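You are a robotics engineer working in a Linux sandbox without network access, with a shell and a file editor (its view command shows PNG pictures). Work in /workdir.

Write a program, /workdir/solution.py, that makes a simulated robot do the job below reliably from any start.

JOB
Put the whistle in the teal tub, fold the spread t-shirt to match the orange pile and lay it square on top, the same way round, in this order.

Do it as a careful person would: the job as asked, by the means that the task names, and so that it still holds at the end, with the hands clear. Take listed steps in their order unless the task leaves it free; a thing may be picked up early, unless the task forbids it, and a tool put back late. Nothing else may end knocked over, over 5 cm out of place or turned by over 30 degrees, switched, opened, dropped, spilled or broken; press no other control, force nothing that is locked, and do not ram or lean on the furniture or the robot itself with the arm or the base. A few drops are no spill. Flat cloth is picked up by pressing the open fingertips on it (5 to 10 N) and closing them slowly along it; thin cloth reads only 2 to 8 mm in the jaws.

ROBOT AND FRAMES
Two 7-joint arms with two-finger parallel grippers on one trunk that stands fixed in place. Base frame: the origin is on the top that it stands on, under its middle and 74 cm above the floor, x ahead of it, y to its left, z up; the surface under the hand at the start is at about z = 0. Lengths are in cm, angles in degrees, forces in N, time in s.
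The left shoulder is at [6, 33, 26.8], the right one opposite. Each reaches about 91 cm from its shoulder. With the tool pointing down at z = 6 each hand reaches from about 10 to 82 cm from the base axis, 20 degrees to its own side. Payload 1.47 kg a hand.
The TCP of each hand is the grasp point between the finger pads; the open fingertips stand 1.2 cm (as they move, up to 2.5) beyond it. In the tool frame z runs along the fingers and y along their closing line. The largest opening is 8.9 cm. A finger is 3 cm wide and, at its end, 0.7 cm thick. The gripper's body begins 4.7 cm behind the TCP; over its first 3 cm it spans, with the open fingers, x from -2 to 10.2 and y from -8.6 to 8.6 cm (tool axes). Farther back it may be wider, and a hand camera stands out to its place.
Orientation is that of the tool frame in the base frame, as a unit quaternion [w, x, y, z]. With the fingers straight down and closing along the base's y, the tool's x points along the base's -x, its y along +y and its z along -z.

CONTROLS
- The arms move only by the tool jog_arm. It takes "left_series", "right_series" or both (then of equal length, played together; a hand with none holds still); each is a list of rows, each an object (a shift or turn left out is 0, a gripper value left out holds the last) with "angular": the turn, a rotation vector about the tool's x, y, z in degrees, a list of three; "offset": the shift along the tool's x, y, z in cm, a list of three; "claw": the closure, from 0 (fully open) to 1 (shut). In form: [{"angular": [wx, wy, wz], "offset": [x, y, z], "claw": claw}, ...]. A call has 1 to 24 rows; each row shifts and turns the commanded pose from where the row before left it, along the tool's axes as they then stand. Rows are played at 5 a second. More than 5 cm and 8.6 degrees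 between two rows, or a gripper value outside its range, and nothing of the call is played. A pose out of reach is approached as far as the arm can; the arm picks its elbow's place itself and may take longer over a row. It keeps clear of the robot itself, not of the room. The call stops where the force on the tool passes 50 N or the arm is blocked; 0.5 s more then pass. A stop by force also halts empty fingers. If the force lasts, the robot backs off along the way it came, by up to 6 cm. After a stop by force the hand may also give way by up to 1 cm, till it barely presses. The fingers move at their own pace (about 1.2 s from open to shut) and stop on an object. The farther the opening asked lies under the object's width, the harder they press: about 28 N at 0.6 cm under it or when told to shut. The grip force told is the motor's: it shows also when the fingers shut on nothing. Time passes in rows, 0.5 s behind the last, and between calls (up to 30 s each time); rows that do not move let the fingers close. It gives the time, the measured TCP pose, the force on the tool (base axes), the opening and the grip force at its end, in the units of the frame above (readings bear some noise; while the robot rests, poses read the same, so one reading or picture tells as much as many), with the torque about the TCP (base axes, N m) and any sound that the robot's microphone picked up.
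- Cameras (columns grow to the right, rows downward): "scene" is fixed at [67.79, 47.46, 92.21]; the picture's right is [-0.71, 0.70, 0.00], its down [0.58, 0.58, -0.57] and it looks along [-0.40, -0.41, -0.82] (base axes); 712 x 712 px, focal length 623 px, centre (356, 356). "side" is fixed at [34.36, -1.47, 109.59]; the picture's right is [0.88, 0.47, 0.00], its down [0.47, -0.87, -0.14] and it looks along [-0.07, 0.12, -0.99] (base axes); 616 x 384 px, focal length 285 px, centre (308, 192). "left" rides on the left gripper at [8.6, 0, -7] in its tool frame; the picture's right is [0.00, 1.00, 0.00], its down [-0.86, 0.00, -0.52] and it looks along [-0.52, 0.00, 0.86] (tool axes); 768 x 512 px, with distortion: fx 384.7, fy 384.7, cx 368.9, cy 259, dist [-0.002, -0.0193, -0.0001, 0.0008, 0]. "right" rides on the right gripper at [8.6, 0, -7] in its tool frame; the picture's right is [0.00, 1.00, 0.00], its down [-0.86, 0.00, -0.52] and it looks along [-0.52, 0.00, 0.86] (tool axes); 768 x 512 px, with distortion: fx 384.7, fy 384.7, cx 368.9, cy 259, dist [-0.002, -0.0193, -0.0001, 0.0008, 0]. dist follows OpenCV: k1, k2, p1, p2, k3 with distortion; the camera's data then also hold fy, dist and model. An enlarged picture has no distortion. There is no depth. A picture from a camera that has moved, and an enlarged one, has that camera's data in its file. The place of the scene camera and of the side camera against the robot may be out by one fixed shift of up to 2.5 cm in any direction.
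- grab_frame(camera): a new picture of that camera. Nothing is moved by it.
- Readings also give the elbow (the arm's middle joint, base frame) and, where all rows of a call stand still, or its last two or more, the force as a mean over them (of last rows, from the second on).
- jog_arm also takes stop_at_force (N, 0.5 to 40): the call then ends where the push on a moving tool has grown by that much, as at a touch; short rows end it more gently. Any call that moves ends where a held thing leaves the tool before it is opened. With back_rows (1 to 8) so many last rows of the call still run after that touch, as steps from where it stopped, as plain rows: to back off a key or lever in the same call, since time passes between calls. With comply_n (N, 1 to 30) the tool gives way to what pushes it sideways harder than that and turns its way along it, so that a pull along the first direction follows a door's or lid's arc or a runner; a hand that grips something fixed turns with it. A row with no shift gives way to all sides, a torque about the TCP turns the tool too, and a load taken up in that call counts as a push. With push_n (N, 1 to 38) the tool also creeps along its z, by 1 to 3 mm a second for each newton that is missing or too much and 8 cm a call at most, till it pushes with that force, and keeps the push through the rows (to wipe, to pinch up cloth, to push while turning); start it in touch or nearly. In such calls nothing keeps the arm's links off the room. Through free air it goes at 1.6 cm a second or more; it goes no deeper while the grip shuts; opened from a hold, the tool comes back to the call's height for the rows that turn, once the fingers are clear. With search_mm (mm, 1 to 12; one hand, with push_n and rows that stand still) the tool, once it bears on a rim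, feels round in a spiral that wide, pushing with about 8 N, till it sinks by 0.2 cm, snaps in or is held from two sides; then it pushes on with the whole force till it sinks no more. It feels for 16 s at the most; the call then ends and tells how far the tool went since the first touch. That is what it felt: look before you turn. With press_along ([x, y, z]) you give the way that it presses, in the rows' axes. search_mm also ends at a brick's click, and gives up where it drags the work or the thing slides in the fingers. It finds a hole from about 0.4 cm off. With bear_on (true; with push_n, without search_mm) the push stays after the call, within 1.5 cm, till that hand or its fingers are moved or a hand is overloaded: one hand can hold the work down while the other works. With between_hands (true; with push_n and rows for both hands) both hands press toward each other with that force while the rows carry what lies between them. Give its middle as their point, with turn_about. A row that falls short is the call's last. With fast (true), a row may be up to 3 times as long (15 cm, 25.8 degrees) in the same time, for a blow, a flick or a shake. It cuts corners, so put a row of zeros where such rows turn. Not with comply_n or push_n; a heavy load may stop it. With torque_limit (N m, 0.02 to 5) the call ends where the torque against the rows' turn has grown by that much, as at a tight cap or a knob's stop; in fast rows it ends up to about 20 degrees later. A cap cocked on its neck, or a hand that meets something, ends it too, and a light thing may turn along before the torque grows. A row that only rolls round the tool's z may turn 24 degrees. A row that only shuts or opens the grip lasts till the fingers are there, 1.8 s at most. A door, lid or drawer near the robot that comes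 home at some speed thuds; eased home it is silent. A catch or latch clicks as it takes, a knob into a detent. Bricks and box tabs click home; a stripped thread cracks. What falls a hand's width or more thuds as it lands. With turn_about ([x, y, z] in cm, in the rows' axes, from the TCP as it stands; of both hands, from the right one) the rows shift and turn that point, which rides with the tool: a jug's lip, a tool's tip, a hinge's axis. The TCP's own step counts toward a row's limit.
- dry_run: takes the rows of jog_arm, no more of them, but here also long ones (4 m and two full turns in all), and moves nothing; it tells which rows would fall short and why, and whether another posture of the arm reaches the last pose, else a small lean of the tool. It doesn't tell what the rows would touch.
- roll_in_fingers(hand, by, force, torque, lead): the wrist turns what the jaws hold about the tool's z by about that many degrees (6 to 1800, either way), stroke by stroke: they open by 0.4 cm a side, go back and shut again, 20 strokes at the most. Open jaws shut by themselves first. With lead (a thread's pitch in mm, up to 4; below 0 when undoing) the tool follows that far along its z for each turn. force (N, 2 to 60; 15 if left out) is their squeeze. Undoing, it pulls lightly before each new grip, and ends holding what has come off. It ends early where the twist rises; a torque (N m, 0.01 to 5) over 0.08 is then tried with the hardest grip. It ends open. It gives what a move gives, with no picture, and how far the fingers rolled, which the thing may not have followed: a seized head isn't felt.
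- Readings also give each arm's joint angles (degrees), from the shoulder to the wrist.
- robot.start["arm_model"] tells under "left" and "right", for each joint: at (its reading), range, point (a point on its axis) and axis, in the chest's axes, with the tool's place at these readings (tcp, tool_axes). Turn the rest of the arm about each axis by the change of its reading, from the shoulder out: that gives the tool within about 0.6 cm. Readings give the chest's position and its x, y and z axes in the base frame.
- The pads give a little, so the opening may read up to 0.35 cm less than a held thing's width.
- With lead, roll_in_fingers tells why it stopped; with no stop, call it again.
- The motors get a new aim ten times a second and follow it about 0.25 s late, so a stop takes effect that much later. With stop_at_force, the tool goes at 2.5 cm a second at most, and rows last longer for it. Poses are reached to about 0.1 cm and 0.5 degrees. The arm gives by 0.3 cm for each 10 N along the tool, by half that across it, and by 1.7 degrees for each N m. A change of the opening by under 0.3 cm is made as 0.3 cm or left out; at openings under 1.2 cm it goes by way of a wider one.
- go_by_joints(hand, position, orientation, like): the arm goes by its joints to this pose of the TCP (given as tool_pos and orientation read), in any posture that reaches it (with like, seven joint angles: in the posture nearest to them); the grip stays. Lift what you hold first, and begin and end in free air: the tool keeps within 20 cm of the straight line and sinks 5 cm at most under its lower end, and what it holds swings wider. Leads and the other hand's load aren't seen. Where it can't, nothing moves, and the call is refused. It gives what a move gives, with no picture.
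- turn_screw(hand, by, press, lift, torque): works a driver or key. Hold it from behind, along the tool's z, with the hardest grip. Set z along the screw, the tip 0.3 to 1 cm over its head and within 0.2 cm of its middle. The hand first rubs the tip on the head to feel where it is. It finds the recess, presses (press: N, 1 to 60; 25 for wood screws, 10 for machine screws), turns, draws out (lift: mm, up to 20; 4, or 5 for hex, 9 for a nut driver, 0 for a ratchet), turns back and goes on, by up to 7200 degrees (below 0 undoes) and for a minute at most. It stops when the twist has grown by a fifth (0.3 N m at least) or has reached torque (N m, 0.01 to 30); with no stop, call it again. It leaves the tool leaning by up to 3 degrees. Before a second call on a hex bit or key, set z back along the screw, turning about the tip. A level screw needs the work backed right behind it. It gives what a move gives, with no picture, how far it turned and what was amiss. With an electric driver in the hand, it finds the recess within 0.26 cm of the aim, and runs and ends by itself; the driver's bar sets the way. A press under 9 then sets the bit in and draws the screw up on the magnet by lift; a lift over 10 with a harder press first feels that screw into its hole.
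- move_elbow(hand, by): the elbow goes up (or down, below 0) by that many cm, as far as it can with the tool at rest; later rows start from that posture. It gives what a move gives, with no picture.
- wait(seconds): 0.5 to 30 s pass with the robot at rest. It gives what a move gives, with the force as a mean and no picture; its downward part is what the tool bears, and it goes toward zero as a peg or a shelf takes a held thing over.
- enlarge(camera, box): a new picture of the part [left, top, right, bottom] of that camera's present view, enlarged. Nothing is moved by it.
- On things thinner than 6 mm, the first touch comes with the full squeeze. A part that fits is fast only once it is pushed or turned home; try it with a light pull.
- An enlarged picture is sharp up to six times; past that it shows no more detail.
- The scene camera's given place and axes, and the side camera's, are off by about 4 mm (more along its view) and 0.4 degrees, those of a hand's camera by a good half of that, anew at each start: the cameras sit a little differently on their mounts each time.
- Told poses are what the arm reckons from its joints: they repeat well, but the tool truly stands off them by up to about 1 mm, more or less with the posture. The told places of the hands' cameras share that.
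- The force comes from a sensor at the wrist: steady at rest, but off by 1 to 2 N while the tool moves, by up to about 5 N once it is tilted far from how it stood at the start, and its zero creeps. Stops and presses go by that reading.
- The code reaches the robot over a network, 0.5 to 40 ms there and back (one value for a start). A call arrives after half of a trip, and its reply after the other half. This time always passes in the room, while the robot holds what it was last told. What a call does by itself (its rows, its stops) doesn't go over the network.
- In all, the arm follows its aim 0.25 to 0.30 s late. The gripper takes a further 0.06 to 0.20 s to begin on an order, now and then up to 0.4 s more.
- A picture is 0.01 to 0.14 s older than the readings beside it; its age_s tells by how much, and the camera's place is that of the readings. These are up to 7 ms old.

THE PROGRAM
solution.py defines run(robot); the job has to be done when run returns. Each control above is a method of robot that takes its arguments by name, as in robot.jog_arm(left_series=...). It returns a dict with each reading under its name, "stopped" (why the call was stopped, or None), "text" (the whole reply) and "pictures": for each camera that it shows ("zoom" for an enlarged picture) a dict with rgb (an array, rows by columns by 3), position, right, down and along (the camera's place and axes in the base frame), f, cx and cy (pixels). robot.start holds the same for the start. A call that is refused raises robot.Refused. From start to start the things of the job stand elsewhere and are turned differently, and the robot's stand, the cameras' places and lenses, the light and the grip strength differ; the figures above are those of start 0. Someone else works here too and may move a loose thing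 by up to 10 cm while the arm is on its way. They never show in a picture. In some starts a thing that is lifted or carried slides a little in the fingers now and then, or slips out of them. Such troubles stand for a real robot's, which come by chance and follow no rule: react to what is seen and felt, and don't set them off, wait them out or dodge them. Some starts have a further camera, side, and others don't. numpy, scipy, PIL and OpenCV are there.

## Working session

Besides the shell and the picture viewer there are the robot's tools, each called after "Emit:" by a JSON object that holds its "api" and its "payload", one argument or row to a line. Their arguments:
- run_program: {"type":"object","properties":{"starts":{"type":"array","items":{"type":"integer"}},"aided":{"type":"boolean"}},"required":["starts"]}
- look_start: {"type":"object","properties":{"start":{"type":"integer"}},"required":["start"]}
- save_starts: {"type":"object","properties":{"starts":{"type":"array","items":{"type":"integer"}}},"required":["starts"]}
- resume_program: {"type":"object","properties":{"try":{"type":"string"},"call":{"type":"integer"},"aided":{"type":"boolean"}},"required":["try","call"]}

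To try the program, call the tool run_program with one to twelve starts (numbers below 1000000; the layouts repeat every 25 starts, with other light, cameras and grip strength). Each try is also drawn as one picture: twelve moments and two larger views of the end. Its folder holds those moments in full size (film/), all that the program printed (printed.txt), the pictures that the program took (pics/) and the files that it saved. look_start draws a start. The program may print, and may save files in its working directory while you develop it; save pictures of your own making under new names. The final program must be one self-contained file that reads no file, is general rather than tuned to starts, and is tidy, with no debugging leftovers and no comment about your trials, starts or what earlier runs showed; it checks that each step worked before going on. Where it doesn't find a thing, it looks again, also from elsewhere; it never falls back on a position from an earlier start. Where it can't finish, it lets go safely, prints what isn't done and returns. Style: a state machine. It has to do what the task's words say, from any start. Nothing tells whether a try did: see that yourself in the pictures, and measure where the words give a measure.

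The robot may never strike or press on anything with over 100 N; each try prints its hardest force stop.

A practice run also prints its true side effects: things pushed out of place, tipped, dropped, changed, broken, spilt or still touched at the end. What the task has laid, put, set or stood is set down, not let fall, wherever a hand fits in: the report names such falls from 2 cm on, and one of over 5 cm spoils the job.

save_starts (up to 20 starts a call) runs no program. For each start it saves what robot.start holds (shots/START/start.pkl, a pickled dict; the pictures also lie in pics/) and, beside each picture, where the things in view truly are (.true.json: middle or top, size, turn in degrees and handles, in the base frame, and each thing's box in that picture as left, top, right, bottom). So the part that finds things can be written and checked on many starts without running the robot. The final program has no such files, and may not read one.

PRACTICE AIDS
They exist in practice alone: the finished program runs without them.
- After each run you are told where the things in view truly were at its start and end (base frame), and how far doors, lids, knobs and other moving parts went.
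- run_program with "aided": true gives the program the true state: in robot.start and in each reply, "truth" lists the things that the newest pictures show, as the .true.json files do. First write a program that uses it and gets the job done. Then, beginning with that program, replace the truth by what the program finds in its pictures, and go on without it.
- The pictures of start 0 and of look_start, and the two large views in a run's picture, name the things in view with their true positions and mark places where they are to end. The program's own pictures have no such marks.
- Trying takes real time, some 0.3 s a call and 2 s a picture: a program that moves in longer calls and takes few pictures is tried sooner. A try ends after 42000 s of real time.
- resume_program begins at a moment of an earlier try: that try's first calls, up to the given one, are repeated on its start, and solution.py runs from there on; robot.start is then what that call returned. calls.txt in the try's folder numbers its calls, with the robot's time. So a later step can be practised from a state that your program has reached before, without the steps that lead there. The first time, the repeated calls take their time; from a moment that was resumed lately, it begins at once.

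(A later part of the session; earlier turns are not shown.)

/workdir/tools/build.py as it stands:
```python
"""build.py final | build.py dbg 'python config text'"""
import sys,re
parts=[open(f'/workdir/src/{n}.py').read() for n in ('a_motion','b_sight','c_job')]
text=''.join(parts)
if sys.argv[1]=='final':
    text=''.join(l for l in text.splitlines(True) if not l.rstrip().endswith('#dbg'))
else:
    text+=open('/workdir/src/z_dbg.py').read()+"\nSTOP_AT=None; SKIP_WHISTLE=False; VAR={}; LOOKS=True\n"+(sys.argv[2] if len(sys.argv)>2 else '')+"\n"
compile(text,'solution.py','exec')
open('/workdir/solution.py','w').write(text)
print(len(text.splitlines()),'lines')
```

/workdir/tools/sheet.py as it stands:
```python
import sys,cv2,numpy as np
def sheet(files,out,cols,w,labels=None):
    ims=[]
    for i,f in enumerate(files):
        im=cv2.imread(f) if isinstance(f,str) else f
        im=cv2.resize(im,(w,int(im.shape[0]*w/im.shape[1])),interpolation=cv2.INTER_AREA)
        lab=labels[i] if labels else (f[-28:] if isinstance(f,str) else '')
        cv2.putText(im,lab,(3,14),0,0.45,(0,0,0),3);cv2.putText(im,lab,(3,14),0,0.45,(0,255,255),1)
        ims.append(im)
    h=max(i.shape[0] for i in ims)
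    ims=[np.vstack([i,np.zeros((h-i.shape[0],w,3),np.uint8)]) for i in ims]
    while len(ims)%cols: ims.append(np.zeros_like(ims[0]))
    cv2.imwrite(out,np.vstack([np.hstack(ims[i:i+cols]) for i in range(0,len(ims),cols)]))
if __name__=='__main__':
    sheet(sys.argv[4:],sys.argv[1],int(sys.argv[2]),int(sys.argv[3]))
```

```bash
cd /workdir; for s in 101 112 116 119 122 124; do echo == $s; sed -E 's/ \| r .*//; s/^(\[[0-9]+\] [A-Z_]+ t=[0-9.]+ real=[0-9]+).*/\1/' runs/008_start$s/log.txt | cut -c1-150 | grep -v -E 'SURVEY|aimed' | tr '\n' ';'; echo; done
```

```text
== 101
pile [33.69, 35.01, 0.0] 1.1 23.56 21.03 3.6;[9] FIND_WHISTLE t=13.7 real=41;sighted [28.69, -41.16, 0.0] 70.74;[12] PICK_WHISTLE t=15.7 real=51;close left (200, 15) [28.7, -40.75, 0.0] 71.52 True;[20] grasp t=28.2 real=96 l [28.8,-40.3,3.7] F[-0.1,-0.5,0.6] w2.2 J[71,67,2,49,3,50,-19];[21] PUT_IN_TUB t=29.5 real=103;tub options [(14, 270, np.float64(0.92)), (19, 270, np.float64(0.88)), (19, 0, np.float64(1.07)), (19, 180, np.float64(1.07))];tub [23.25, 35.21, 0.0] 94.51 12.19 7.32;tub options [(14, 0, np.float64(0.58)), (14, 270, np.float64(0.32)), (19, 0, np.float64(0.46)), (19, 180, np.float64(0.46))];!! stopped in row 13 (left hand): the force on the tool changed by as much as was asked; the commanded pose now lies on the row's line, as far along a;[26] down t=36.6 real=136 l [24.8,35.4,4.2] F[0.0,-0.1,0.6] w2.2 J[29,-28,-44,171,-27,48,16];[28] CHECK_TUB t=39.1 real=144;black in tub 6.07;[30] MEASURE_SHIRT t=39.9 real=148;
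== 112
pile [33.39, 44.76, 0.0] 1.03 23.58 21.08 3.7;[9] FIND_WHISTLE t=14.0 real=48;sighted [19.37, -29.95, 0.0] 179.41;[12] PICK_WHISTLE t=16.3 real=61;close right (0, 30) [19.93, -31.13, 0.0] 110.35 False;[17] PICK_WHISTLE t=25.8 real=97;close right (0, 45) [19.9, -30.87, 0.0] 111.28 False;[24] grasp t=32.9 real=123 r [20.1,-31.2,3.3] F[-0.4,0.0,0.8] w2.16 J[-7,-6,-25,169,28,58,-166];[25] PASS_WHISTLE t=34.3 real=128;!! refused right [35.1, -12.5, 14.3] [0.38, -0.6, 0.71] [0.38, -0.6, -0.71];!! stopped in row 13 (right hand): the force on the tool changed by as much as was asked; the commanded pose now lies on the row's line, as far along ;[29] down t=41.5 real=156 r [41.8,-23.1,3.1] F[-0.2,0.0,1.1] w2.16 J[-19,24,16,128,33,62,-150];[31] FIND_WHISTLE t=45.2 real=167;sighted [41.74, -22.61, 0.0] 122.46;[36] PICK_WHISTLE t=53.4 real=195;close left (180, 0) [41.22, -22.64, 0.0] 122.32 False;[44] grasp t=65.4 real=232 l [41.1,-22.4,3.0] F[0.1,-0.3,0.3] w2.16 J[56,50,2,76,-2,54,1];[45] PUT_IN_TUB t=66.5 real=236;tub options [(24, 0, np.float64(0.95)), (24, 180, np.float64(0.95)), (24, 345, np.float64(0.68)), (24, 195, np.float64(0.67))];tub [19.74, 38.28, 0.0] 106.7 12.2 7.59;tub options [(24, 0, np.float64(0.26)), (24, 180, np.float64(0.26)), (24, 135, np.float64(0.14)), (24, 345, np.float64(-0.01))];!! stopped in row 13 (left hand): the force on the tool changed by as much as was asked; the commanded pose now lies on the row's line, as far along a;!! miss 0.71;[50] down t=73.8 real=266 l [19.6,38.7,3.6] F[-0.6,-0.5,1.4] w2.16 J[-42,-21,23,172,10,52,77];[52] CHECK_TUB t=76.4 real=274;black in tub 14.17;[54] MEASURE_SHIRT t=77.1 real=278;
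== 116
pile [26.41, -54.91, 0.0] 181.18 23.61 21.06 3.7;[9] FIND_WHISTLE t=14.5 real=51;sighted [37.31, 26.49, 0.0] 34.43;[12] PICK_WHISTLE t=18.0 real=71;close right (0, 0) [36.64, 26.36, 0.0] 35.66 False;[20] grasp t=29.5 real=115 r [37.0,26.6,3.0] F[-0.1,-0.2,-0.2] w2.15 J[62,53,1,70,-1,57,27];[21] PUT_IN_TUB t=30.8 real=120;tub options [(0, 255, np.float64(1.03)), (0, 180, np.float64(1.05)), (0, 240, np.float64(0.94)), (0, 270, np.float64(1.0))];!! refused right [39.1, -58.5, 16.4] [1.0, -0.02, 0.0] [0.0, 0.0, -1.0];tub [39.77, -57.95, 0.0] 103.24 12.19 7.74;tub options [(0, 180, np.float64(0.77)), (0, 255, np.float64(0.75)), (0, 240, np.float64(0.66)), (0, 270, np.float64(0.72))];!! stopped in row 13 (right hand): the force on the tool changed by as much as was asked; the commanded pose now lies on the row's line, as far along ;!! miss 0.74;[27] down t=37.7 real=150 r [39.7,-57.6,3.3] F[-0.2,-0.1,0.7] w2.15 J[-33,11,-3,140,1,28,40];[29] CHECK_TUB t=40.2 real=158;black in tub 9.53;[31] MEASURE_SHIRT t=41.0 real=162;
== 119
pile [33.85, 45.19, 0.0] 0.78 23.72 21.05 3.8;[9] FIND_WHISTLE t=13.1 real=43;sighted [46.99, -39.87, 0.0] -19.55;[12] PICK_WHISTLE t=15.3 real=54;close right (0, 0) [46.84, -39.48, 0.0] -21.57 False;[20] grasp t=25.0 real=87 r [47.2,-39.6,2.9] F[0.1,-0.1,-0.1] w0.0 J[-7,12,-2,140,1,28,12];[22] FIND_WHISTLE t=27.9 real=97;sighted [53.06, -34.93, 0.0] -18.34;[27] PICK_WHISTLE t=33.1 real=119;close right (0, 0) [53.04, -34.68, 0.0] -18.16 False;[35] grasp t=43.6 real=155 r [53.4,-34.8,2.9] F[0.2,0.1,0.0] w2.16 J[-2,20,0,128,0,32,16];[36] PASS_WHISTLE t=44.8 real=161;!! stopped in row 13 (right hand): the force on the tool changed by as much as was asked; the commanded pose now lies on the row's line, as far along ;[39] down t=51.1 real=184 r [37.7,23.4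,2.9] F[0.1,0.1,0.7] w2.16 J[61,48,0,80,0,52,77];[41] FIND_WHISTLE t=53.6 real=192;!! refused left [38.0, 23.0, 45.0] [0.93, 0.0, 0.37] [0.37, 0.0, -0.93];sighted [37.5, 23.55, 0.0] -17.8;[47] PICK_WHISTLE t=59.4 real=212;close left (0, 0) [37.51, 23.54, 0.0] -17.91 False;[55] grasp t=68.8 real=241 l [37.7,23.4,2.9] F[0.1,0.1,0.2] w2.16 J[16,0,1,158,0,23,-1];[56] PUT_IN_TUB t=69.9 real=246;tub options [(8, 330, np.float64(1.1)), (8, 345, np.float64(1.2)), (8, 315, np.float64(1.2)), (8, 0, np.float64(1.48))];tub [21.44, 48.67, 0.0] 69.86 12.01 7.5;tub options [(8, 0, np.float64(0.63)), (8, 285, np.float64(0.58)), (14, 0, np.float64(0.61)), (8, 300, np.float64(0.53))];!! stopped in row 13 (left hand): the force on the tool changed by as much as was asked; the commanded pose now lies on the row's line, as far along a;!! miss 0.74;[61] down t=75.8 real=268 l [21.4,48.6,4.0] F[-0.2,-0.5,0.2] w2.16 J[-3,-20,-48,166,-23,44,26];[63] CHECK_TUB t=78.1 real=275;black in tub 5.92;[65] MEASURE_SHIRT t=78.8 real=279;
== 122
pile [33.63, 54.7, 0.0] 0.89 23.7 21.07 3.6;[9] FIND_WHISTLE t=13.0 real=45;sighted [20.43, -30.63, 0.0] 51.95;[12] PICK_WHISTLE t=15.5 real=55;close right (180, 30) [20.92, -30.15, 0.0] 51.25 False;[20] grasp t=26.8 real=97 r [21.4,-29.6,3.4] F[0.5,0.1,0.0] w2.16 J[-12,-17,44,169,-1,51,157];[21] PASS_WHISTLE t=27.9 real=103;!! stopped in row 13 (right hand): the force on the tool changed by as much as was asked; the commanded pose now lies on the row's line, as far along ;!! miss 0.72;[24] down t=33.9 real=126 r [37.6,-18.4,3.3] F[-0.2,-0.4,0.5] w2.16 J[41,6,-3,149,-50,40,139];[26] FIND_WHISTLE t=36.5 real=135;sighted [37.74, -18.86, 0.0] 120.23;[31] PICK_WHISTLE t=42.7 real=156;close left (180, 0) [37.46, -18.85, 0.0] 120.61 False;[39] grasp t=54.6 real=194 l [37.3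,-18.5,3.0] F[0.2,-0.3,0.0] w2.16 J[57,40,2,95,-2,46,0];[40] PUT_IN_TUB t=55.8 real=199;tub options [(8, 285, np.float64(1.08)), (8, 270, np.float64(1.06)), (8, 300, np.float64(0.93)), (8, 255, np.float64(1.06))];tub [20.85, 49.44, 0.0] 104.04 12.35 7.49;tub options [(8, 285, np.float64(0.53)), (8, 0, np.float64(0.6)), (8, 270, np.float64(0.51)), (8, 255, np.float64(0.51))];!! stopped in row 13 (left hand): the force on the tool changed by as much as was asked; the commanded pose now lies on the row's line, as far along a;[45] down t=62.4 real=225 l [21.4,49.6,3.4] F[-0.1,0.2,-0.5] w2.16 J[-10,-21,-45,170,-26,37,0];[47] CHECK_TUB t=64.8 real=233;black in tub 5.22;[49] MEASURE_SHIRT t=65.6 real=236;
== 124
pile [33.9, 55.21, 0.0] 0.82 23.73 21.06 3.5;[9] FIND_WHISTLE t=12.5 real=44;sighted [12.49, -19.74, 0.0] 92.77;[12] PICK_WHISTLE t=14.8 real=56;close right (180, 30) [12.06, -19.8, 0.0] 93.11 False;[20] grasp t=26.3 real=96 r [12.0,-19.1,3.4] F[0.0,-0.1,-0.2] w2.16 J[38,-16,42,168,4,53,161];[21] PASS_WHISTLE t=27.5 real=102;!! stopped in row 13 (right hand): the force on the tool changed by as much as was asked; the commanded pose now lies on the row's line, as far along ;!! miss 0.72;[24] down t=33.2 real=127 r [36.1,-15.3,3.3] F[-0.4,-0.3,0.8] w2.16 J[39,8,5,147,-47,43,141];[26] FIND_WHISTLE t=35.7 real=135;sighted [36.15, -15.9, 0.0] 118.21;[31] PICK_WHISTLE t=41.9 real=157;close left (180, 0) [36.44, -15.79, 0.0] 118.19 False;[39] grasp t=53.9 real=195 l [36.3,-15.5,3.0] F[0.1,0.3,0.4] w2.16 J[58,34,0,104,0,42,-4];[40] PUT_IN_TUB t=55.1 real=199;tub options [(8, 15, np.float64(1.55)), (8, 0, np.float64(1.84)), (8, 30, np.float64(1.45)), (8, 345, np.float64(1.54))];tub [13.86, 54.22, 0.0] 60.64 11.81 7.61;tub options [(8, 0, np.float64(0.69)), (14, 0, np.float64(0.69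)), (8, 75, np.float64(0.66)), (8, 285, np.float64(0.67))];!! stopped in row 13 (left hand): the force on the tool changed by as much as was asked; the commanded pose now lies on the row's line, as far along a;[45] down t=62.1 real=227 l [14.1,54.8,3.4] F[0.1,0.2,1.0] w2.16 J[-22,-24,-57,168,-34,39,15];[47] CHECK_TUB t=64.4 real=233;black in tub 5.24;[49] MEASURE_SHIRT t=65.1 real=237;
```

```bash
cd /workdir; python3 tools/build.py dbg 'SKIP_WHISTLE=True
VAR={1:{},20:dict(SIDE_LIFT=(2.3,-1.0)),21:dict(SIDE_LIFT=(2.3,2.3)),16:{},9:dict(SIDE_LIFT=(0.5,0.5)),23:dict(FOLD_INSET=0.3)}'
```

```text
1160 lines
```

Emit:
{"api": "run_program", "payload": {
  "starts": [1,20,21,16,9,23],
  "aided": true
}}

```text
start 1: the program ran to its end; ended at 116 s after 82 calls; force stops 0; side effects: none; picture: runs/009_start1/film.png
truly, at the start (base frame, cm): whistle middle [28.8, -39.4, 0.9], turned -95.0 degrees; teal tub top [23.4, 35.2, 0.4], turned 95.0 degrees; orange t-shirt middle [36.6, -8.7, 0.2], its own corners (two of the hem, then the upper outer ends) [[63.7, -25.2, 0.2], [61.3, 11.2, 0.3], [22.1, 17.9, 0.3], [25.8, -36.9, 0.3]], the middle of its top edge [14.2, -10.1, 0.2], 100% lying open; folded orange t-shirt middle [45.5, 35.3, 3.1], turned 91.0 degrees; folded orange t-shirt middle [44.7, 34.8, 1.0], turned 89.0 degrees; teal tub middle [23.4, 35.2, 2.0], turned 95.0 degrees
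truly, at the end (base frame, cm): whistle middle [28.8, -39.4, 0.9], turned -95.0 degrees; teal tub top [23.4, 35.2, 0.4], turned 95.0 degrees; orange t-shirt middle [37.7, 34.9, 4.7], its own corners (two of the hem, then the upper outer ends) [[28.2, 26.6, 0.4], [29.2, 40.4, 0.7], [32.7, 32.9, 3.0], [31.8, 36.7, 2.8]], the middle of its top edge [25.5, 34.0, 3.6], 29% lying open; folded orange t-shirt middle [45.5, 35.3, 3.1], turned 91.0 degrees; folded orange t-shirt middle [44.7, 34.8, 1.0], turned 89.0 degrees; teal tub middle [23.4, 35.2, 2.0], turned 95.0 degrees
Not done: the whistle is not in the tub; the t-shirt is not folded onto the pile (it does not lie square on the pile).

start 20: the program ran to its end; ended at 119 s after 82 calls; force stops 0; side effects: none; picture: runs/009_start20/film.png
truly, at the start (base frame, cm): whistle middle [37.7, -31.5, 0.9], turned -43.0 degrees; teal tub top [21.6, 39.2, 0.4], turned 112.0 degrees; orange t-shirt middle [36.4, 2.0, 0.2], its own corners (two of the hem, then the upper outer ends) [[63.3, -14.7, 0.2], [61.3, 21.7, 0.3], [22.2, 28.7, 0.3], [25.3, -26.1, 0.3]], the middle of its top edge [14.0, 0.8, 0.2], 100% lying open; folded orange t-shirt middle [45.5, 45.3, 3.1], turned 91.0 degrees; folded orange t-shirt middle [44.7, 44.8, 1.0], turned 89.0 degrees; teal tub middle [21.6, 39.2, 2.0], turned 112.0 degrees
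truly, at the end (base frame, cm): whistle middle [37.7, -31.5, 0.9], turned -43.0 degrees; teal tub top [21.6, 39.2, 0.4], turned 112.0 degrees; orange t-shirt middle [37.8, 45.4, 4.7], its own corners (two of the hem, then the upper outer ends) [[29.0, 38.6, 0.5], [29.3, 50.1, 0.6], [32.1, 45.8, 1.9], [33.4, 43.6, 4.0]], the middle of its top edge [26.9, 44.8, 0.2], 27% lying open; folded orange t-shirt middle [45.5, 45.3, 3.1], turned 91.0 degrees; folded orange t-shirt middle [44.7, 44.8, 1.0], turned 89.0 degrees; teal tub middle [21.6, 39.2, 2.0], turned 112.0 degrees
Not done: the whistle is not in the tub; the t-shirt is not folded onto the pile (it does not lie square on the pile).

start 21: the program ran to its end; ended at 123 s after 83 calls; force stops 0; side effects: none; picture: runs/009_start21/film.png
truly, at the start (base frame, cm): whistle middle [47.5, -23.7, 0.9], turned -59.0 degrees; teal tub top [13.5, 49.6, 0.4], turned 120.0 degrees; orange t-shirt middle [34.6, 6.7, 0.2], its own corners (two of the hem, then the upper outer ends) [[62.1, -9.1, 0.2], [58.8, 27.2, 0.3], [19.5, 32.9, 0.3], [24.5, -21.8, 0.3]], the middle of its top edge [12.3, 4.7, 0.2], 100% lying open; folded orange t-shirt middle [45.5, 55.3, 3.1], turned 91.0 degrees; folded orange t-shirt middle [44.7, 54.8, 1.0], turned 89.0 degrees; teal tub middle [13.5, 49.6, 2.0], turned 120.0 degrees
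truly, at the end (base frame, cm): whistle middle [47.5, -23.7, 0.9], turned -59.0 degrees; teal tub top [13.5, 49.6, 0.4], turned 120.0 degrees; orange t-shirt middle [37.2, 54.9, 4.4], its own corners (two of the hem, then the upper outer ends) [[27.3, 46.6, 0.3], [28.4, 60.2, 0.5], [31.0, 52.2, 1.8], [32.4, 56.9, 2.8]], the middle of its top edge [26.4, 54.6, 0.2], 27% lying open; folded orange t-shirt middle [45.5, 55.3, 3.1], turned 91.0 degrees; folded orange t-shirt middle [44.7, 54.8, 1.0], turned 89.0 degrees; teal tub middle [13.5, 49.6, 2.0], turned 120.0 degrees
Not done: the whistle is not in the tub; the t-shirt is not folded onto the pile (it does not lie square on the pile).

start 16: the program ran to its end; ended at 139 s after 93 calls; force stops 0; side effects: none; picture: runs/009_start16/film.png
truly, at the start (base frame, cm): whistle middle [37.8, 27.3, 0.9], turned -135.0 degrees; teal tub top [39.6, -58.1, 0.4], turned -77.0 degrees; orange t-shirt middle [31.4, -6.7, 0.2], its own corners (two of the hem, then the upper outer ends) [[5.2, 11.1, 0.2], [5.7, -25.3, 0.3], [44.5, -33.9, 0.3], [43.7, 21.0, 0.3]], the middle of its top edge [53.8, -6.3, 0.2], 100% lying open; teal tub middle [39.6, -58.1, 2.0], turned -77.0 degrees; folded orange t-shirt middle [14.5, -55.3, 3.1], turned -89.0 degrees; folded orange t-shirt middle [15.3, -54.8, 1.0], turned -91.0 degrees
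truly, at the end (base frame, cm): whistle middle [37.8, 27.3, 0.9], turned -135.0 degrees; teal tub top [39.6, -58.1, 0.4], turned -77.0 degrees; orange t-shirt middle [25.9, -54.3, 4.2], its own corners (two of the hem, then the upper outer ends) [[35.0, -37.9, 0.5], [33.3, -58.1, 1.5], [29.0, -52.3, 0.7], [33.5, -48.9, 0.1]], the middle of its top edge [32.9, -51.4, 0.2], 23% lying open; folded orange t-shirt middle [13.2, -55.8, 3.1], turned -92.0 degrees; teal tub middle [39.6, -58.1, 2.0], turned -77.0 degrees; folded orange t-shirt middle [14.7, -55.3, 1.0], turned -93.0 degrees
Not done: the whistle is not in the tub; the t-shirt is not folded onto the pile (it does not lie square on the pile).

start 9: the program ran to its end; ended at 118 s after 82 calls; force stops 0; side effects: team tub tipped; picture: runs/009_start9/film.png
truly, at the start (base frame, cm): whistle middle [31.8, -31.1, 0.9], turned 133.0 degrees; teal tub top [22.6, 34.9, 0.4], turned 90.0 degrees; orange t-shirt middle [30.0, 2.1, 0.2], its own corners (two of the hem, then the upper outer ends) [[56.4, -15.5, 0.2], [55.5, 21.0, 0.3], [16.7, 29.1, 0.9], [18.0, -25.7, 0.3]], the middle of its top edge [7.6, 1.5, 0.2], 100% lying open; teal tub middle [22.6, 34.9, 2.0], turned 90.0 degrees; folded orange t-shirt middle [45.5, 45.3, 3.1], turned 91.0 degrees; folded orange t-shirt middle [44.7, 44.8, 1.0], turned 89.0 degrees
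truly, at the end (base frame, cm): whistle middle [31.8, -31.1, 0.9], turned 133.0 degrees; teal tub top [30.9, 47.4, 2.9], turned -89.0 degrees; orange t-shirt middle [37.7, 44.8, 5.4], its own corners (two of the hem, then the upper outer ends) [[27.4, 36.0, 0.6], [29.6, 49.5, 0.3], [32.4, 52.9, 6.8], [34.5, 42.1, 6.1]], the middle of its top edge [28.1, 45.8, 3.5], 27% lying open; teal tub middle [29.8, 47.4, 4.0], turned -89.0 degrees; folded orange t-shirt middle [45.5, 45.3, 3.1], turned 91.0 degrees; folded orange t-shirt middle [44.7, 44.8, 1.0], turned 89.0 degrees
Not done: the whistle is not in the tub; the t-shirt is not folded onto the pile (it does not lie square on the pile).

start 23: the program ran to its end; ended at 121 s after 83 calls; force stops 0; side effects: none; picture: runs/009_start23/film.png
truly, at the start (base frame, cm): whistle middle [26.8, -28.4, 0.9], turned -151.0 degrees; teal tub top [18.2, 58.1, 0.4], turned 99.0 degrees; orange t-shirt middle [36.1, 11.1, 0.2], its own corners (two of the hem, then the upper outer ends) [[64.2, -3.8, 0.2], [59.6, 32.4, 0.3], [20.1, 36.7, 0.3], [27.0, -17.7, 0.3]], the middle of its top edge [13.9, 8.3, 0.2], 100% lying open; folded orange t-shirt middle [45.5, 55.3, 3.1], turned 91.0 degrees; folded orange t-shirt middle [44.7, 54.8, 1.0], turned 89.0 degrees; teal tub middle [18.2, 58.1, 2.0], turned 99.0 degrees
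truly, at the end (base frame, cm): whistle middle [26.8, -28.4, 0.9], turned -151.0 degrees; teal tub top [18.2, 58.1, 0.4], turned 99.0 degrees; orange t-shirt middle [37.6, 54.1, 4.6], its own corners (two of the hem, then the upper outer ends) [[27.8, 47.0, 0.7], [28.9, 60.5, 0.4], [33.3, 52.3, 3.9], [33.6, 52.8, 4.2]], the middle of its top edge [26.9, 54.5, 0.7], 27% lying open; folded orange t-shirt middle [45.6, 55.3, 3.1], turned 91.0 degrees; folded orange t-shirt middle [44.7, 54.8, 1.0], turned 89.0 degrees; teal tub middle [18.2, 58.1, 2.0], turned 99.0 degrees
Not done: the whistle is not in the tub; the t-shirt is not folded onto the pile (it does not lie square on the pile).
```

```bash
cd /workdir; ls runs/009_start20; grep -v -E 'press' runs/009_start20/log.txt | cut -c1-250; for s in 1 21 16 9 23; do echo == $s; grep -E 'follow|laying|^pile|folded|!!|stack|lies' runs/009_start$s/log.txt | cut -c1-230; done
```

```text
calls.txt
film
film.png
follow.jpg
log.txt
pics
pile.pkl
plan_005.jpg
plan_012.jpg
plan_028.jpg
plan_044.jpg
printed.txt
s_055_pinch_scene.jpg
s_055_pinch_scene.pkl
s_058_over_scene.jpg
s_058_over_scene.pkl
s_061_over_scene.jpg
s_061_over_scene.pkl
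s_064_laid_scene.jpg
s_064_laid_scene.pkl
s_074_top_left.jpg
s_074_top_left.pkl
s_075_top_scene.jpg
s_075_top_scene.pkl
s_077_near_left.jpg
s_077_near_left.pkl
s_079_a_left.jpg
s_079_a_left.pkl
s_081_b_left.jpg
s_081_b_left.pkl
solution.py
layout 20 {'SIDE_LIFT': (2.3, -1.0)}
[0] SURVEY t=0.0 real=0 l [38.9,25.1,34.2] F[0.0,0.0,0.0] w8.87 J[60,-34,-33,123,-18,87,-148] | r [44.9,-11.2,28.3] F[0.0,0.0,0.0] w8.87 J[33,-6,-4,115,0,72,-150]
pile [33.79, 45.1, 0.0] 1.58 23.75 20.97 3.5
[9] MEASURE_SHIRT t=13.4 real=39 l [38.6,44.2,36.6] F[-0.6,0.1,-0.6] w0.0 J[-34,-42,10,134,9,69,-8] | r [38.0,-23.0,45.0] F[0.1,-0.1,0.2] w0.0 J[21,-41,1,122,-7,78,22]
shirt [13.1, 0.63, 0.0] 3.24 49.61 18.19 27.69
[12] FOLD_SIDE t=15.6 real=49 l [38.0,23.0,45.0] F[-0.5,0.1,0.5] w0.0 J[22,-40,1,122,-8,78,23] | r [38.0,-23.0,45.0] F[0.1,-0.1,0.2] w0.0 J[21,-41,1,122,-7,78,22]
  lies as seen right 434.04 0.0 0.0
[20] side pinch t=26.9 real=186 l [17.9,-7.6,2.7] F[-0.1,-0.8,6.4] w0.37 J[34,17,38,138,-22,29,93] | r [60.9,-5.1,2.7] F[-0.1,-1.7,5.9] w0.37 J[24,42,4,91,-3,47,26]
[21] side laid t=32.0 real=452 l [15.0,-8.6,3.5] F[0.8,0.4,0.2] w0.37 J[31,18,45,137,-24,32,96] | r [58.3,-8.7,3.3] F[-0.5,0.3,0.2] w0.37 J[22,35,3,102,-2,44,26]
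[23] MEASURE_SHIRT t=35.7 real=529 l [15.1,-9.6,16.5] F[0.3,0.1,-0.1] w1.97 J[23,-4,55,130,4,52,75] | r [58.2,-9.5,16.4] F[-0.2,-0.1,-0.2] w1.97 J[21,23,3,98,-1,60,25]
folded [10.65, 0.07, 0.0] -0.76 top 0.29 [[-10.3, -10.4, -10.5, -10.5, -10.6, -10.6, -10.7, -10.4, -10.6, -10.5]]
[28] FOLD_SIDE t=42.9 real=553 l [38.0,23.0,45.0] F[-0.7,0.1,0.0] w0.0 J[21,-40,1,122,-8,78,23] | r [38.0,-22.9,45.0] F[0.1,0.0,0.4] w0.0 J[22,-40,1,122,-8,78,23]
  lies as seen left 502.64 0.0 0.0
[36] side pinch t=53.8 real=659 l [58.1,7.8,2.7] F[0.5,1.9,6.3] w0.44 J[24,36,3,102,-2,42,27] | r [15.1,8.6,2.7] F[0.6,-0.4,7.3] w0.44 J[37,18,38,138,-23,30,95]
[37] side laid t=57.7 real=896 l [58.0,8.8,3.4] F[0.3,-0.4,0.9] w0.41 J[22,35,3,103,-2,43,26] | r [14.8,9.3,3.5] F[0.3,-0.2,0.7] w0.44 J[33,19,44,136,-25,33,97]
[39] MEASURE_SHIRT t=60.3 real=954 l [57.9,9.4,16.5] F[-0.3,0.3,0.3] w2.01 J[22,22,3,98,-1,59,24] | r [14.9,10.0,16.5] F[-0.1,0.0,-0.1] w2.04 J[25,-2,53,130,2,52,77]
folded [10.64, 0.12, 0.0] -0.72 top 0.46 [[-9.9, -10.3, -10.2, -10.1, -10.3, -10.4, -10.4, -10.3, -10.2, -10.2], [10.4, 10.4, 10.3, 10.2, 10.2, 10.1, 10.1, 10.2, 10.5, 10.5]]
[44] PINCH_STRIP t=65.5 real=974 l [38.0,23.0,45.0] F[-0.6,-0.2,-0.3] w0.0 J[23,-40,0,122,-8,78,23] | r [38.0,-23.0,45.1] F[0.0,-0.2,0.3] w0.0 J[22,-40,1,122,-8,78,22]
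  lies as seen left 522.32 0.0 0.0
[54] strip pinch t=80.8 real=1185 l [36.4,6.8,3.0] F[0.4,-0.1,6.0] w0.68 J[35,10,5,144,-2,26,132] | r [36.0,-7.8,3.2] F[-1.9,0.0,8.6] w0.65 J[77,12,-49,150,95,43,-145]
   truth pinch {'own_corners': [[58.2,-4.4,0.2],[57.7,3.3,0.2],[23.8,9.1,0.1],[24.6,5.2,0.8]],'neck': [14.1,0.7,0.2],'top_z': 2.7}
[56] CARRY_STRIP t=84.0 real=1309 l [26.3,7.2,33.5] F[0.0,-0.5,-0.8] w0.65 J[39,-30,10,126,5,83,136] | r [26.1,-7.7,33.8] F[-0.5,0.7,0.0] w0.65 J[45,-54,-9,152,27,58,-62]
laying 0.0 (58, 20) [0.8, 0.6, 0.0]
   truth over {'own_corners': [[29.6,39.3,8.1],[29.4,49.6,8.4],[30.2,46.4,12.9],[30.4,43.5,14.9]],'neck': [26.3,45.6,8.4],'top_z': 32.3}
follow [-8.78, -0.52, 0.0] 0.21
[59] CARRY_STRIP t=87.9 real=1442 l [28.5,52.1,32.7] F[0.5,-0.7,-0.3] w0.65 J[26,-54,-40,130,-32,97,87] | r [28.8,37.1,33.3] F[-0.3,0.9,-0.1] w0.65 J[63,27,8,80,18,37,-33]
laying 0.0 (40, 0) [0.8, 0.61, 0.0]
   truth over {'own_corners': [[19.6,39.0,8.0],[19.3,49.5,8.5],[20.2,46.2,12.8],[20.5,43.3,14.8]],'neck': [15.8,45.5,8.5],'top_z': 32.2}
follow [-0.05, 0.09, 0.0] -0.37
[62] LAY_ON_PILE t=90.0 real=1521 l [19.6,51.5,32.8] F[0.3,-0.3,-0.3] w0.65 J[16,-70,-33,136,-32,107,85] | r [19.9,36.6,33.1] F[-0.2,0.8,-0.1] w0.65 J[70,20,8,91,14,31,-25]
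[63] laid t=94.0 real=1706 l [46.7,52.3,8.3] F[-0.3,-0.6,1.0] w0.65 J[82,-36,-104,129,-46,52,99] | r [47.2,37.4,8.7] F[-0.6,0.9,1.3] w0.65 J[48,65,16,56,22,31,-57]
   truth laid {'own_corners': [[29.0,38.6,0.5],[29.3,50.1,0.7],[31.9,45.8,2.0],[33.4,43.6,4.0]],'neck': [26.9,44.8,0.2],'top_z': 7.9}
[68] CHECK_STACK t=100.0 real=1884 l [46.7,52.3,23.2] F[0.2,-0.2,0.0] w2.18 J[65,-32,-78,118,-33,72,92] | r [47.3,31.1,21.3] F[-0.4,0.0,0.0] w2.24 J[40,42,18,76,24,35,-58]
pile [26.43, 45.41, 0.0] 0.28 26.82 21.79 6.5
   truth top {'own_corners': [[29.0,38.6,0.5],[29.3,50.1,0.6],[32.1,45.8,1.9],[33.4,43.6,4.0]],'neck': [26.9,44.8,0.2],'top_z': 8.2}
   truth near {'own_corners': [[29.0,38.6,0.5],[29.3,50.1,0.6],[32.1,45.8,1.9],[33.4,43.6,4.0]],'neck': [26.9,44.8,0.2],'top_z': 8.2}
   truth a {'own_corners': [[29.0,38.6,0.5],[29.3,50.1,0.6],[32.1,45.8,1.9],[33.4,43.6,4.0]],'neck': [26.9,44.8,0.2],'top_z': 8.2}
   truth b {'own_corners': [[29.0,38.6,0.5],[29.3,50.1,0.6],[32.1,45.8,1.9],[33.4,43.6,4.0]],'neck': [26.9,44.8,0.2],'top_z': 8.2}
stack 3.0 -1.43 6.87 -0.06 1.14
== 1
pile [33.59, 35.19, 0.0] 0.84 23.59 21.03 3.6
  lies as seen left 464.68 0.0 0.0
folded [11.15, -0.13, 0.0] 1.0 top -0.05 [[9.7, 9.6, 9.7, 9.7, 9.8, 9.9, 9.8, 9.7, 9.6, 9.6]]
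  lies as seen right 494.96 0.08 0.08
folded [10.81, -0.77, 0.0] 0.91 top 0.28 [[10.0, 10.1, 10.0, 9.9, 10.0, 10.2, 10.1, 10.0, 10.1, 10.1], [-9.7, -10.0, -10.1, -10.0, -10.1, -10.1, -10.2, -10.1, -10.0, -9.8]]
  lies as seen left 520.68 0.0 0.0
laying 0.0 (40, 0) [0.81, 0.59, 0.0]
follow [-8.51, -0.65, 0.0] 0.37
laying 0.0 (40, 0) [0.81, 0.59, 0.0]
follow [-0.1, 0.03, 0.0] -0.21
pile [24.0, 34.13, 0.0] 2.89 28.42 22.43 6.4
stack 2.8 1.11 3.86 -1.19 0.82
== 21
pile [33.73, 55.13, 0.0] 1.39 23.59 21.07 3.8
  lies as seen right 477.84 0.0 0.0
folded [10.66, -0.24, 0.0] 0.19 top 0.16 [[-10.0, -10.4, -10.3, -10.3, -10.5, -10.3, -10.3, -10.1, -9.9, -9.8]]
  lies as seen left 510.28 0.0 0.0
folded [10.84, 0.16, 0.0] -0.02 top 0.2 [[-10.0, -10.0, -9.8, -10.0, -9.8, -10.0, -10.0, -10.0, -10.0, -10.0], [10.1, 10.1, 10.1, 9.9, 9.9, 9.9, 9.9, 9.9, 10.1, 10.1]]
  lies as seen left 522.88 0.0 0.0
laying 7.5 (58, 20) [0.81, 0.59, 0.0]
follow [-8.75, -0.48, 0.0] 0.28
laying 2.25 (58, 20) [0.81, 0.59, 0.0]
follow [0.11, -0.01, 0.0] -0.11
pile [25.76, 54.34, 0.0] 3.21 28.08 22.27 6.3
stack 2.5 -1.03 7.2 -1.18 0.83
== 16
pile [26.69, -55.31, 0.0] 180.9 23.8 21.14 3.1
  lies as seen left 518.08 0.0 0.0
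folded [59.79, 0.07, 0.0] 180.15 top 0.0 [[-10.4, -10.6, -10.6, -10.4, -10.4, -10.4, -10.3, -10.1, -9.9, -9.9]]
  lies as seen right 517.92 0.0 0.0
folded [59.41, 0.18, 0.0] 180.46 top -0.15 [[-10.1, -10.3, -10.2, -10.0, -10.3, -10.1, -10.1, -10.0, -9.8, -9.9], [10.4, 10.4, 10.3, 10.1, 10.0, 10.0, 10.0, 10.1, 10.1, 10.2]]
  lies as seen right 521.92 0.0 0.0
laying 20.5 (40, 0) [-0.81, -0.58, 0.0]
follow [9.04, 2.48, 0.0] 3.0
laying 11.0 (40, 0) [-0.78, -0.63, 0.0]
!! None ['left hand out of reach, approached as far as the arm can: row 1 (row 1: the arm is stretched; short by 1.2 cm and 2.0 degrees)']
!! miss 1.17
follow [0.24, -1.48, 0.0] -1.02
!! stopped in row 11 (left hand): the held thing left the tool; the commanded pose is now the measured one []
!! miss 30.02
!! None ['left hand out of reach, approached as far as the arm can: row 1 (row 1: joint 4 at its end (1 is at the shoulder); short by 2.0 cm and 0.0 degrees)']
!! miss 12.36
pile [36.9, -47.9, 0.0] 199.6 35.12 21.86 6.8
stack 3.7 2.09 9.35 -2.36 1.78
== 9
pile [33.68, 45.09, 0.0] 1.24 23.59 20.92 3.6
  lies as seen right 517.24 0.0 0.0
folded [9.31, 0.18, 0.0] -1.2 top 0.21 [[-10.1, -10.0, -9.7, -9.6, -9.5, -9.4, -9.3, -9.0, -8.9, -7.6]]
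  lies as seen left 516.64 0.0 0.08
folded [8.26, -1.04, 0.0] 2.18 top 1.59 [[-9.0, -9.4, -9.5, -9.5, -9.7, -9.7, -9.7, -9.7, -9.6, -9.6], [8.9, 10.0, 9.2, 7.8, 10.6, 10.2, 9.9, 9.7, 9.5, 9.5]]
  lies as seen left 521.64 0.0 3.04
laying 0.0 (58, 20) [0.82, 0.57, 0.0]
follow [-8.44, -0.75, 0.0] 0.02
laying 0.0 (40, 0) [0.82, 0.57, 0.0]
follow [-0.1, 0.01, 0.0] -0.07
pile [25.52, 43.87, 0.0] 3.09 28.46 21.91 6.8
stack 3.2 -0.37 6.58 -0.99 1.22
== 23
pile [33.38, 55.09, 0.0] 0.74 23.69 21.16 3.3
  lies as seen right 440.4 0.0 0.0
folded [10.73, 0.8, 0.0] -0.17 top 0.09 [[-10.2, -10.4, -10.2, -10.2, -10.4, -10.4, -10.2, -9.9, -9.9, -9.7]]
  lies as seen left 510.8 0.0 0.0
folded [10.74, 0.95, 0.0] 0.45 top 0.3 [[-10.2, -10.5, -10.3, -10.3, -10.6, -10.6, -10.5, -10.3, -10.3, -10.4], [10.5, 10.4, 10.4, 10.4, 10.5, 10.5, 10.4, 10.4, 10.4, 10.3]]
  lies as seen left 521.48 0.0 0.0
laying 6.5 (58, 20) [0.8, 0.6, 0.0]
follow [-8.33, -0.82, 0.0] 0.7
laying 1.5 (58, 20) [0.79, 0.61, 0.0]
follow [0.21, -0.06, 0.0] -0.08
pile [26.19, 54.02, 0.0] 0.85 28.26 22.28 6.1
stack 2.8 -1.06 6.73 -0.82 0.35
```

```bash
cd /workdir; python3 tools/sheet.py view/a.png 3 400 runs/009_start{1,20,21,16,9,23}/follow.jpg
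```

```text
(no output)
```

View /workdir/view/a.png

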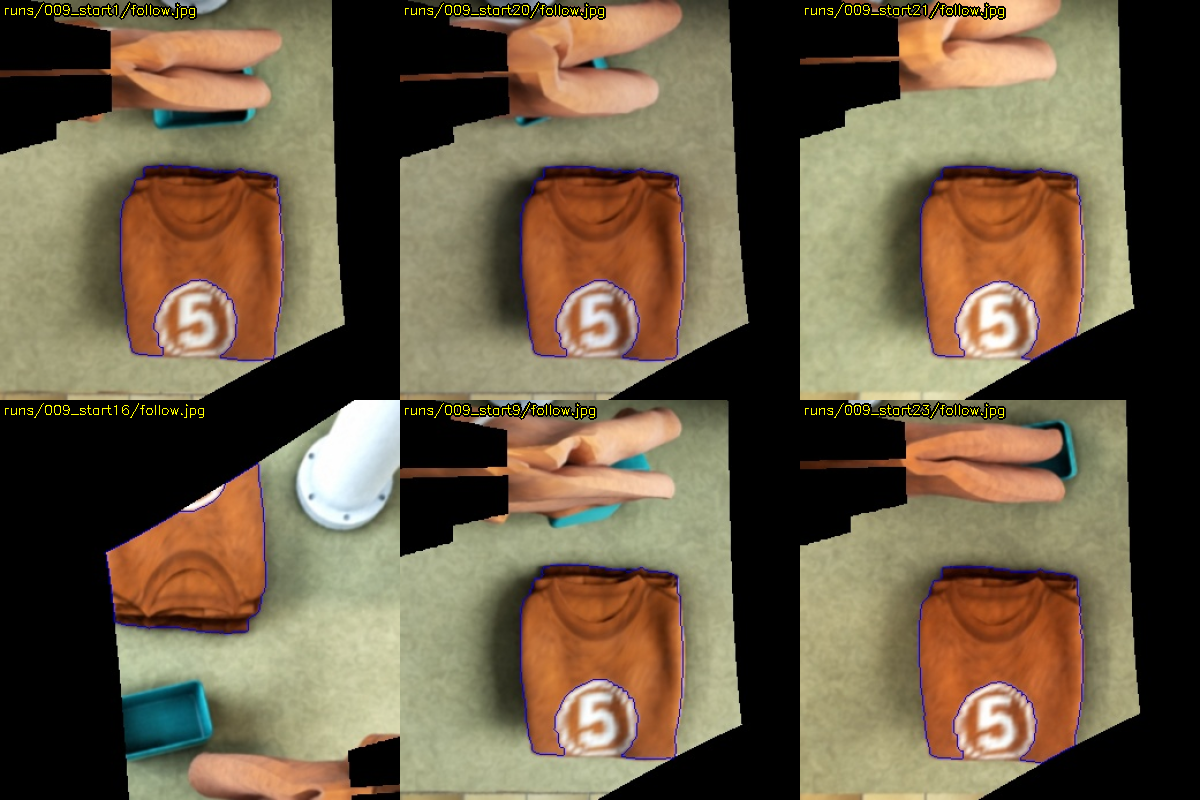

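```bash
cd /workdir; python3 - <<'E'
import glob,cv2,numpy as np
rows=[]
for k in (-2,-1):
    ims=[]
    for s in (1,20,21,16,9,23):
        f=sorted(glob.glob(f'runs/009_start{s}/plan_*.jpg'))[k]; im=cv2.imread(f)[30:340,290:490] if k==-1 else cv2.imread(f)[30:340,290:490]
        im=cv2.resize(im,None,fx=1.3,fy=1.3); cv2.putText(im,str(s),(3,14),0,.5,(255,0,0),1); ims.append(im)
    rows.append(np.hstack(ims))
cv2.imwrite('view/a.png',np.vstack(rows))
E
grep -v press runs/009_start16/log.txt | cut -c1-230 | sed -n '3,8p;22,50p'; ls runs/009_start16 | tr '\n' ' '
```

```text
pile [26.69, -55.31, 0.0] 180.9 23.8 21.14 3.1
[9] MEASURE_SHIRT t=13.3 real=38 l [38.0,23.0,45.0] F[0.1,0.1,0.0] w0.0 J[21,-41,1,122,-8,78,23] | r [13.4,-50.5,36.7] F[0.1,0.2,0.1] w0.0 J[-102,-76,11,145,19,94,-26]
shirt [55.11, -6.07, 0.0] 180.88 49.24 17.9 27.6
[12] SLIDE_SHIRT t=16.7 real=51 l [38.0,23.0,45.0] F[0.2,0.2,0.0] w0.0 J[21,-41,1,122,-8,78,23] | r [38.1,-23.0,45.0] F[0.0,-0.5,0.2] w0.0 J[22,-40,1,122,-8,78,23]
[18] MEASURE_SHIRT t=25.9 real=145 l [53.6,3.9,15.9] F[0.2,0.0,0.0] w1.49 J[23,20,10,103,-4,57,35] | r [53.9,-16.2,15.9] F[0.1,-0.1,0.2] w1.49 J[19,11,0,115,0,53,18]
shirt [59.75, -6.26, 0.0] 180.49 49.25 17.84 27.4
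  lies as seen right 521.92 0.0 0.0
[64] strip pinch t=100.3 real=1423 l [34.1,7.4,3.3] F[0.3,-0.3,4.8] w0.63 J[84,10,-53,153,98,40,-146] | r [34.2,-6.8,2.9] F[-1.3,0.1,6.6] w0.79 J[32,8,11,147,-3,25,135]
   truth pinch {'own_corners': [[12.0,3.2,0.2],[12.5,-3.0,0.1],[47.8,1.6,0.5],[46.6,-5.6,0.1]],'neck': [56.4,-0.2,0.2],'top_z': 2.6}
[66] CARRY_STRIP t=103.1 real=1548 l [44.0,7.5,33.3] F[-0.1,0.0,-0.3] w0.63 J[63,-22,-39,127,27,55,-77] | r [44.3,-7.1,32.8] F[-0.4,0.3,-0.3] w0.76 J[26,-3,8,104,0,79,124]
laying 20.5 (40, 0) [-0.81, -0.58, 0.0]
   truth over {'own_corners': [[47.7,-34.4,6.9],[48.0,-49.5,7.5],[47.9,-41.3,12.8],[46.7,-43.4,12.9]],'neck': [51.6,-43.9,7.6],'top_z': 31.4}
follow [9.04, 2.48, 0.0] 3.0
[69] CARRY_STRIP t=106.8 real=1709 l [48.2,-35.6,32.5] F[-0.3,-0.1,-0.4] w0.63 J[61,56,-26,33,50,65,-49] | r [48.6,-50.2,32.2] F[-0.3,0.2,-0.1] w0.76 J[5,-4,-26,106,-2,78,69]
laying 11.0 (40, 0) [-0.78, -0.63, 0.0]
!! None ['left hand out of reach, approached as far as the arm can: row 1 (row 1: the arm is stretched; short by 1.2 cm and 2.0 degrees)']
!! miss 1.17
   truth over {'own_corners': [[47.5,-35.3,6.8],[49.3,-51.2,7.5],[49.3,-42.9,12.8],[48.2,-44.4,12.9]],'neck': [52.4,-45.0,7.7],'top_z': 31.4}
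follow [0.24, -1.48, 0.0] -1.02
[72] LAY_ON_PILE t=107.6 real=1746 l [48.3,-36.3,32.5] F[0.0,-2.5,-0.4] w0.63 J[57,63,-25,20,49,67,-42] | r [49.9,-51.9,32.2] F[-0.5,2.0,0.0] w0.76 J[4,0,-27,102,0,79,63]
!! stopped in row 11 (left hand): the held thing left the tool; the commanded pose is now the measured one []
!! miss 30.02
[73] laid t=113.2 real=1910 l [43.9,-37.3,28.5] F[-0.3,0.2,0.0] w0.0 J[51,73,-103,-5,125,75,-32] | r [32.6,-53.2,17.6] F[-0.2,0.1,0.1] w0.73 J[-6,-26,-30,148,-16,56,62]
   truth laid {'own_corners': [[39.3,-31.1,0.2],[42.9,-51.1,3.0],[36.9,-45.9,0.5],[42.1,-41.1,0.1]],'neck': [42.2,-43.6,0.2],'top_z': 16.7}
!! None ['left hand out of reach, approached as far as the arm can: row 1 (row 1: joint 4 at its end (1 is at the shoulder); short by 2.0 cm and 0.0 degrees)']
!! miss 12.36
[79] CHECK_STACK t=122.2 real=2181 l [44.1,-36.6,30.2] F[-0.2,0.0,0.1] w2.21 J[51,71,-102,-4,125,77,-32] | r [14.3,-60.6,22.9] F[-0.5,0.0,0.4] w2.24 J[-29,-47,-36,148,-26,74,38]
pile [36.9, -47.9, 0.0] 199.6 35.12 21.86 6.8
   truth top {'own_corners': [[35.0,-37.9,0.5],[33.3,-58.1,1.5],[29.0,-52.3,0.7],[33.5,-48.9,0.1]],'neck': [32.9,-51.4,0.2],'top_z': 11.3}
   truth near {'own_corners': [[35.0,-37.9,0.5],[33.3,-58.1,1.5],[29.0,-52.3,0.7],[33.5,-48.9,0.1]],'neck': [32.9,-51.4,0.2],'top_z': 11.3}
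   truth a {'own_corners': [[35.0,-37.9,0.5],[33.3,-58.1,1.5],[29.0,-52.3,0.7],[33.5,-48.9,0.1]],'neck': [32.9,-51.4,0.2],'top_z': 11.3}
   truth b {'own_corners': [[35.0,-37.9,0.5],[33.3,-58.1,1.5],[29.0,-52.3,0.7],[33.5,-48.9,0.1]],'neck': [32.9,-51.4,0.2],'top_z': 11.3}
stack 3.7 2.09 9.35 -2.36 1.78
calls.txt film film.png follow.jpg log.txt pics pile.pkl plan_005.jpg plan_012.jpg plan_023.jpg plan_038.jpg plan_054.jpg printed.txt s_065_pinch_scene.jpg s_065_pinch_scene.pkl s_068_over_scene.jpg s_068_over_scene.pkl s_071_over_scene.jpg s_071_over_scene.pkl s_074_laid_scene.jpg s_074_laid_scene.pkl s_085_top_right.jpg s_085_top_right.pkl s_086_top_scene.jpg s_086_top_scene.pkl s_088_near_right.jpg s_088_near_right.pkl s_090_a_right.jpg s_090_a_right.pkl s_092_b_right.jpg s_092_b_right.pkl solution.py 
```

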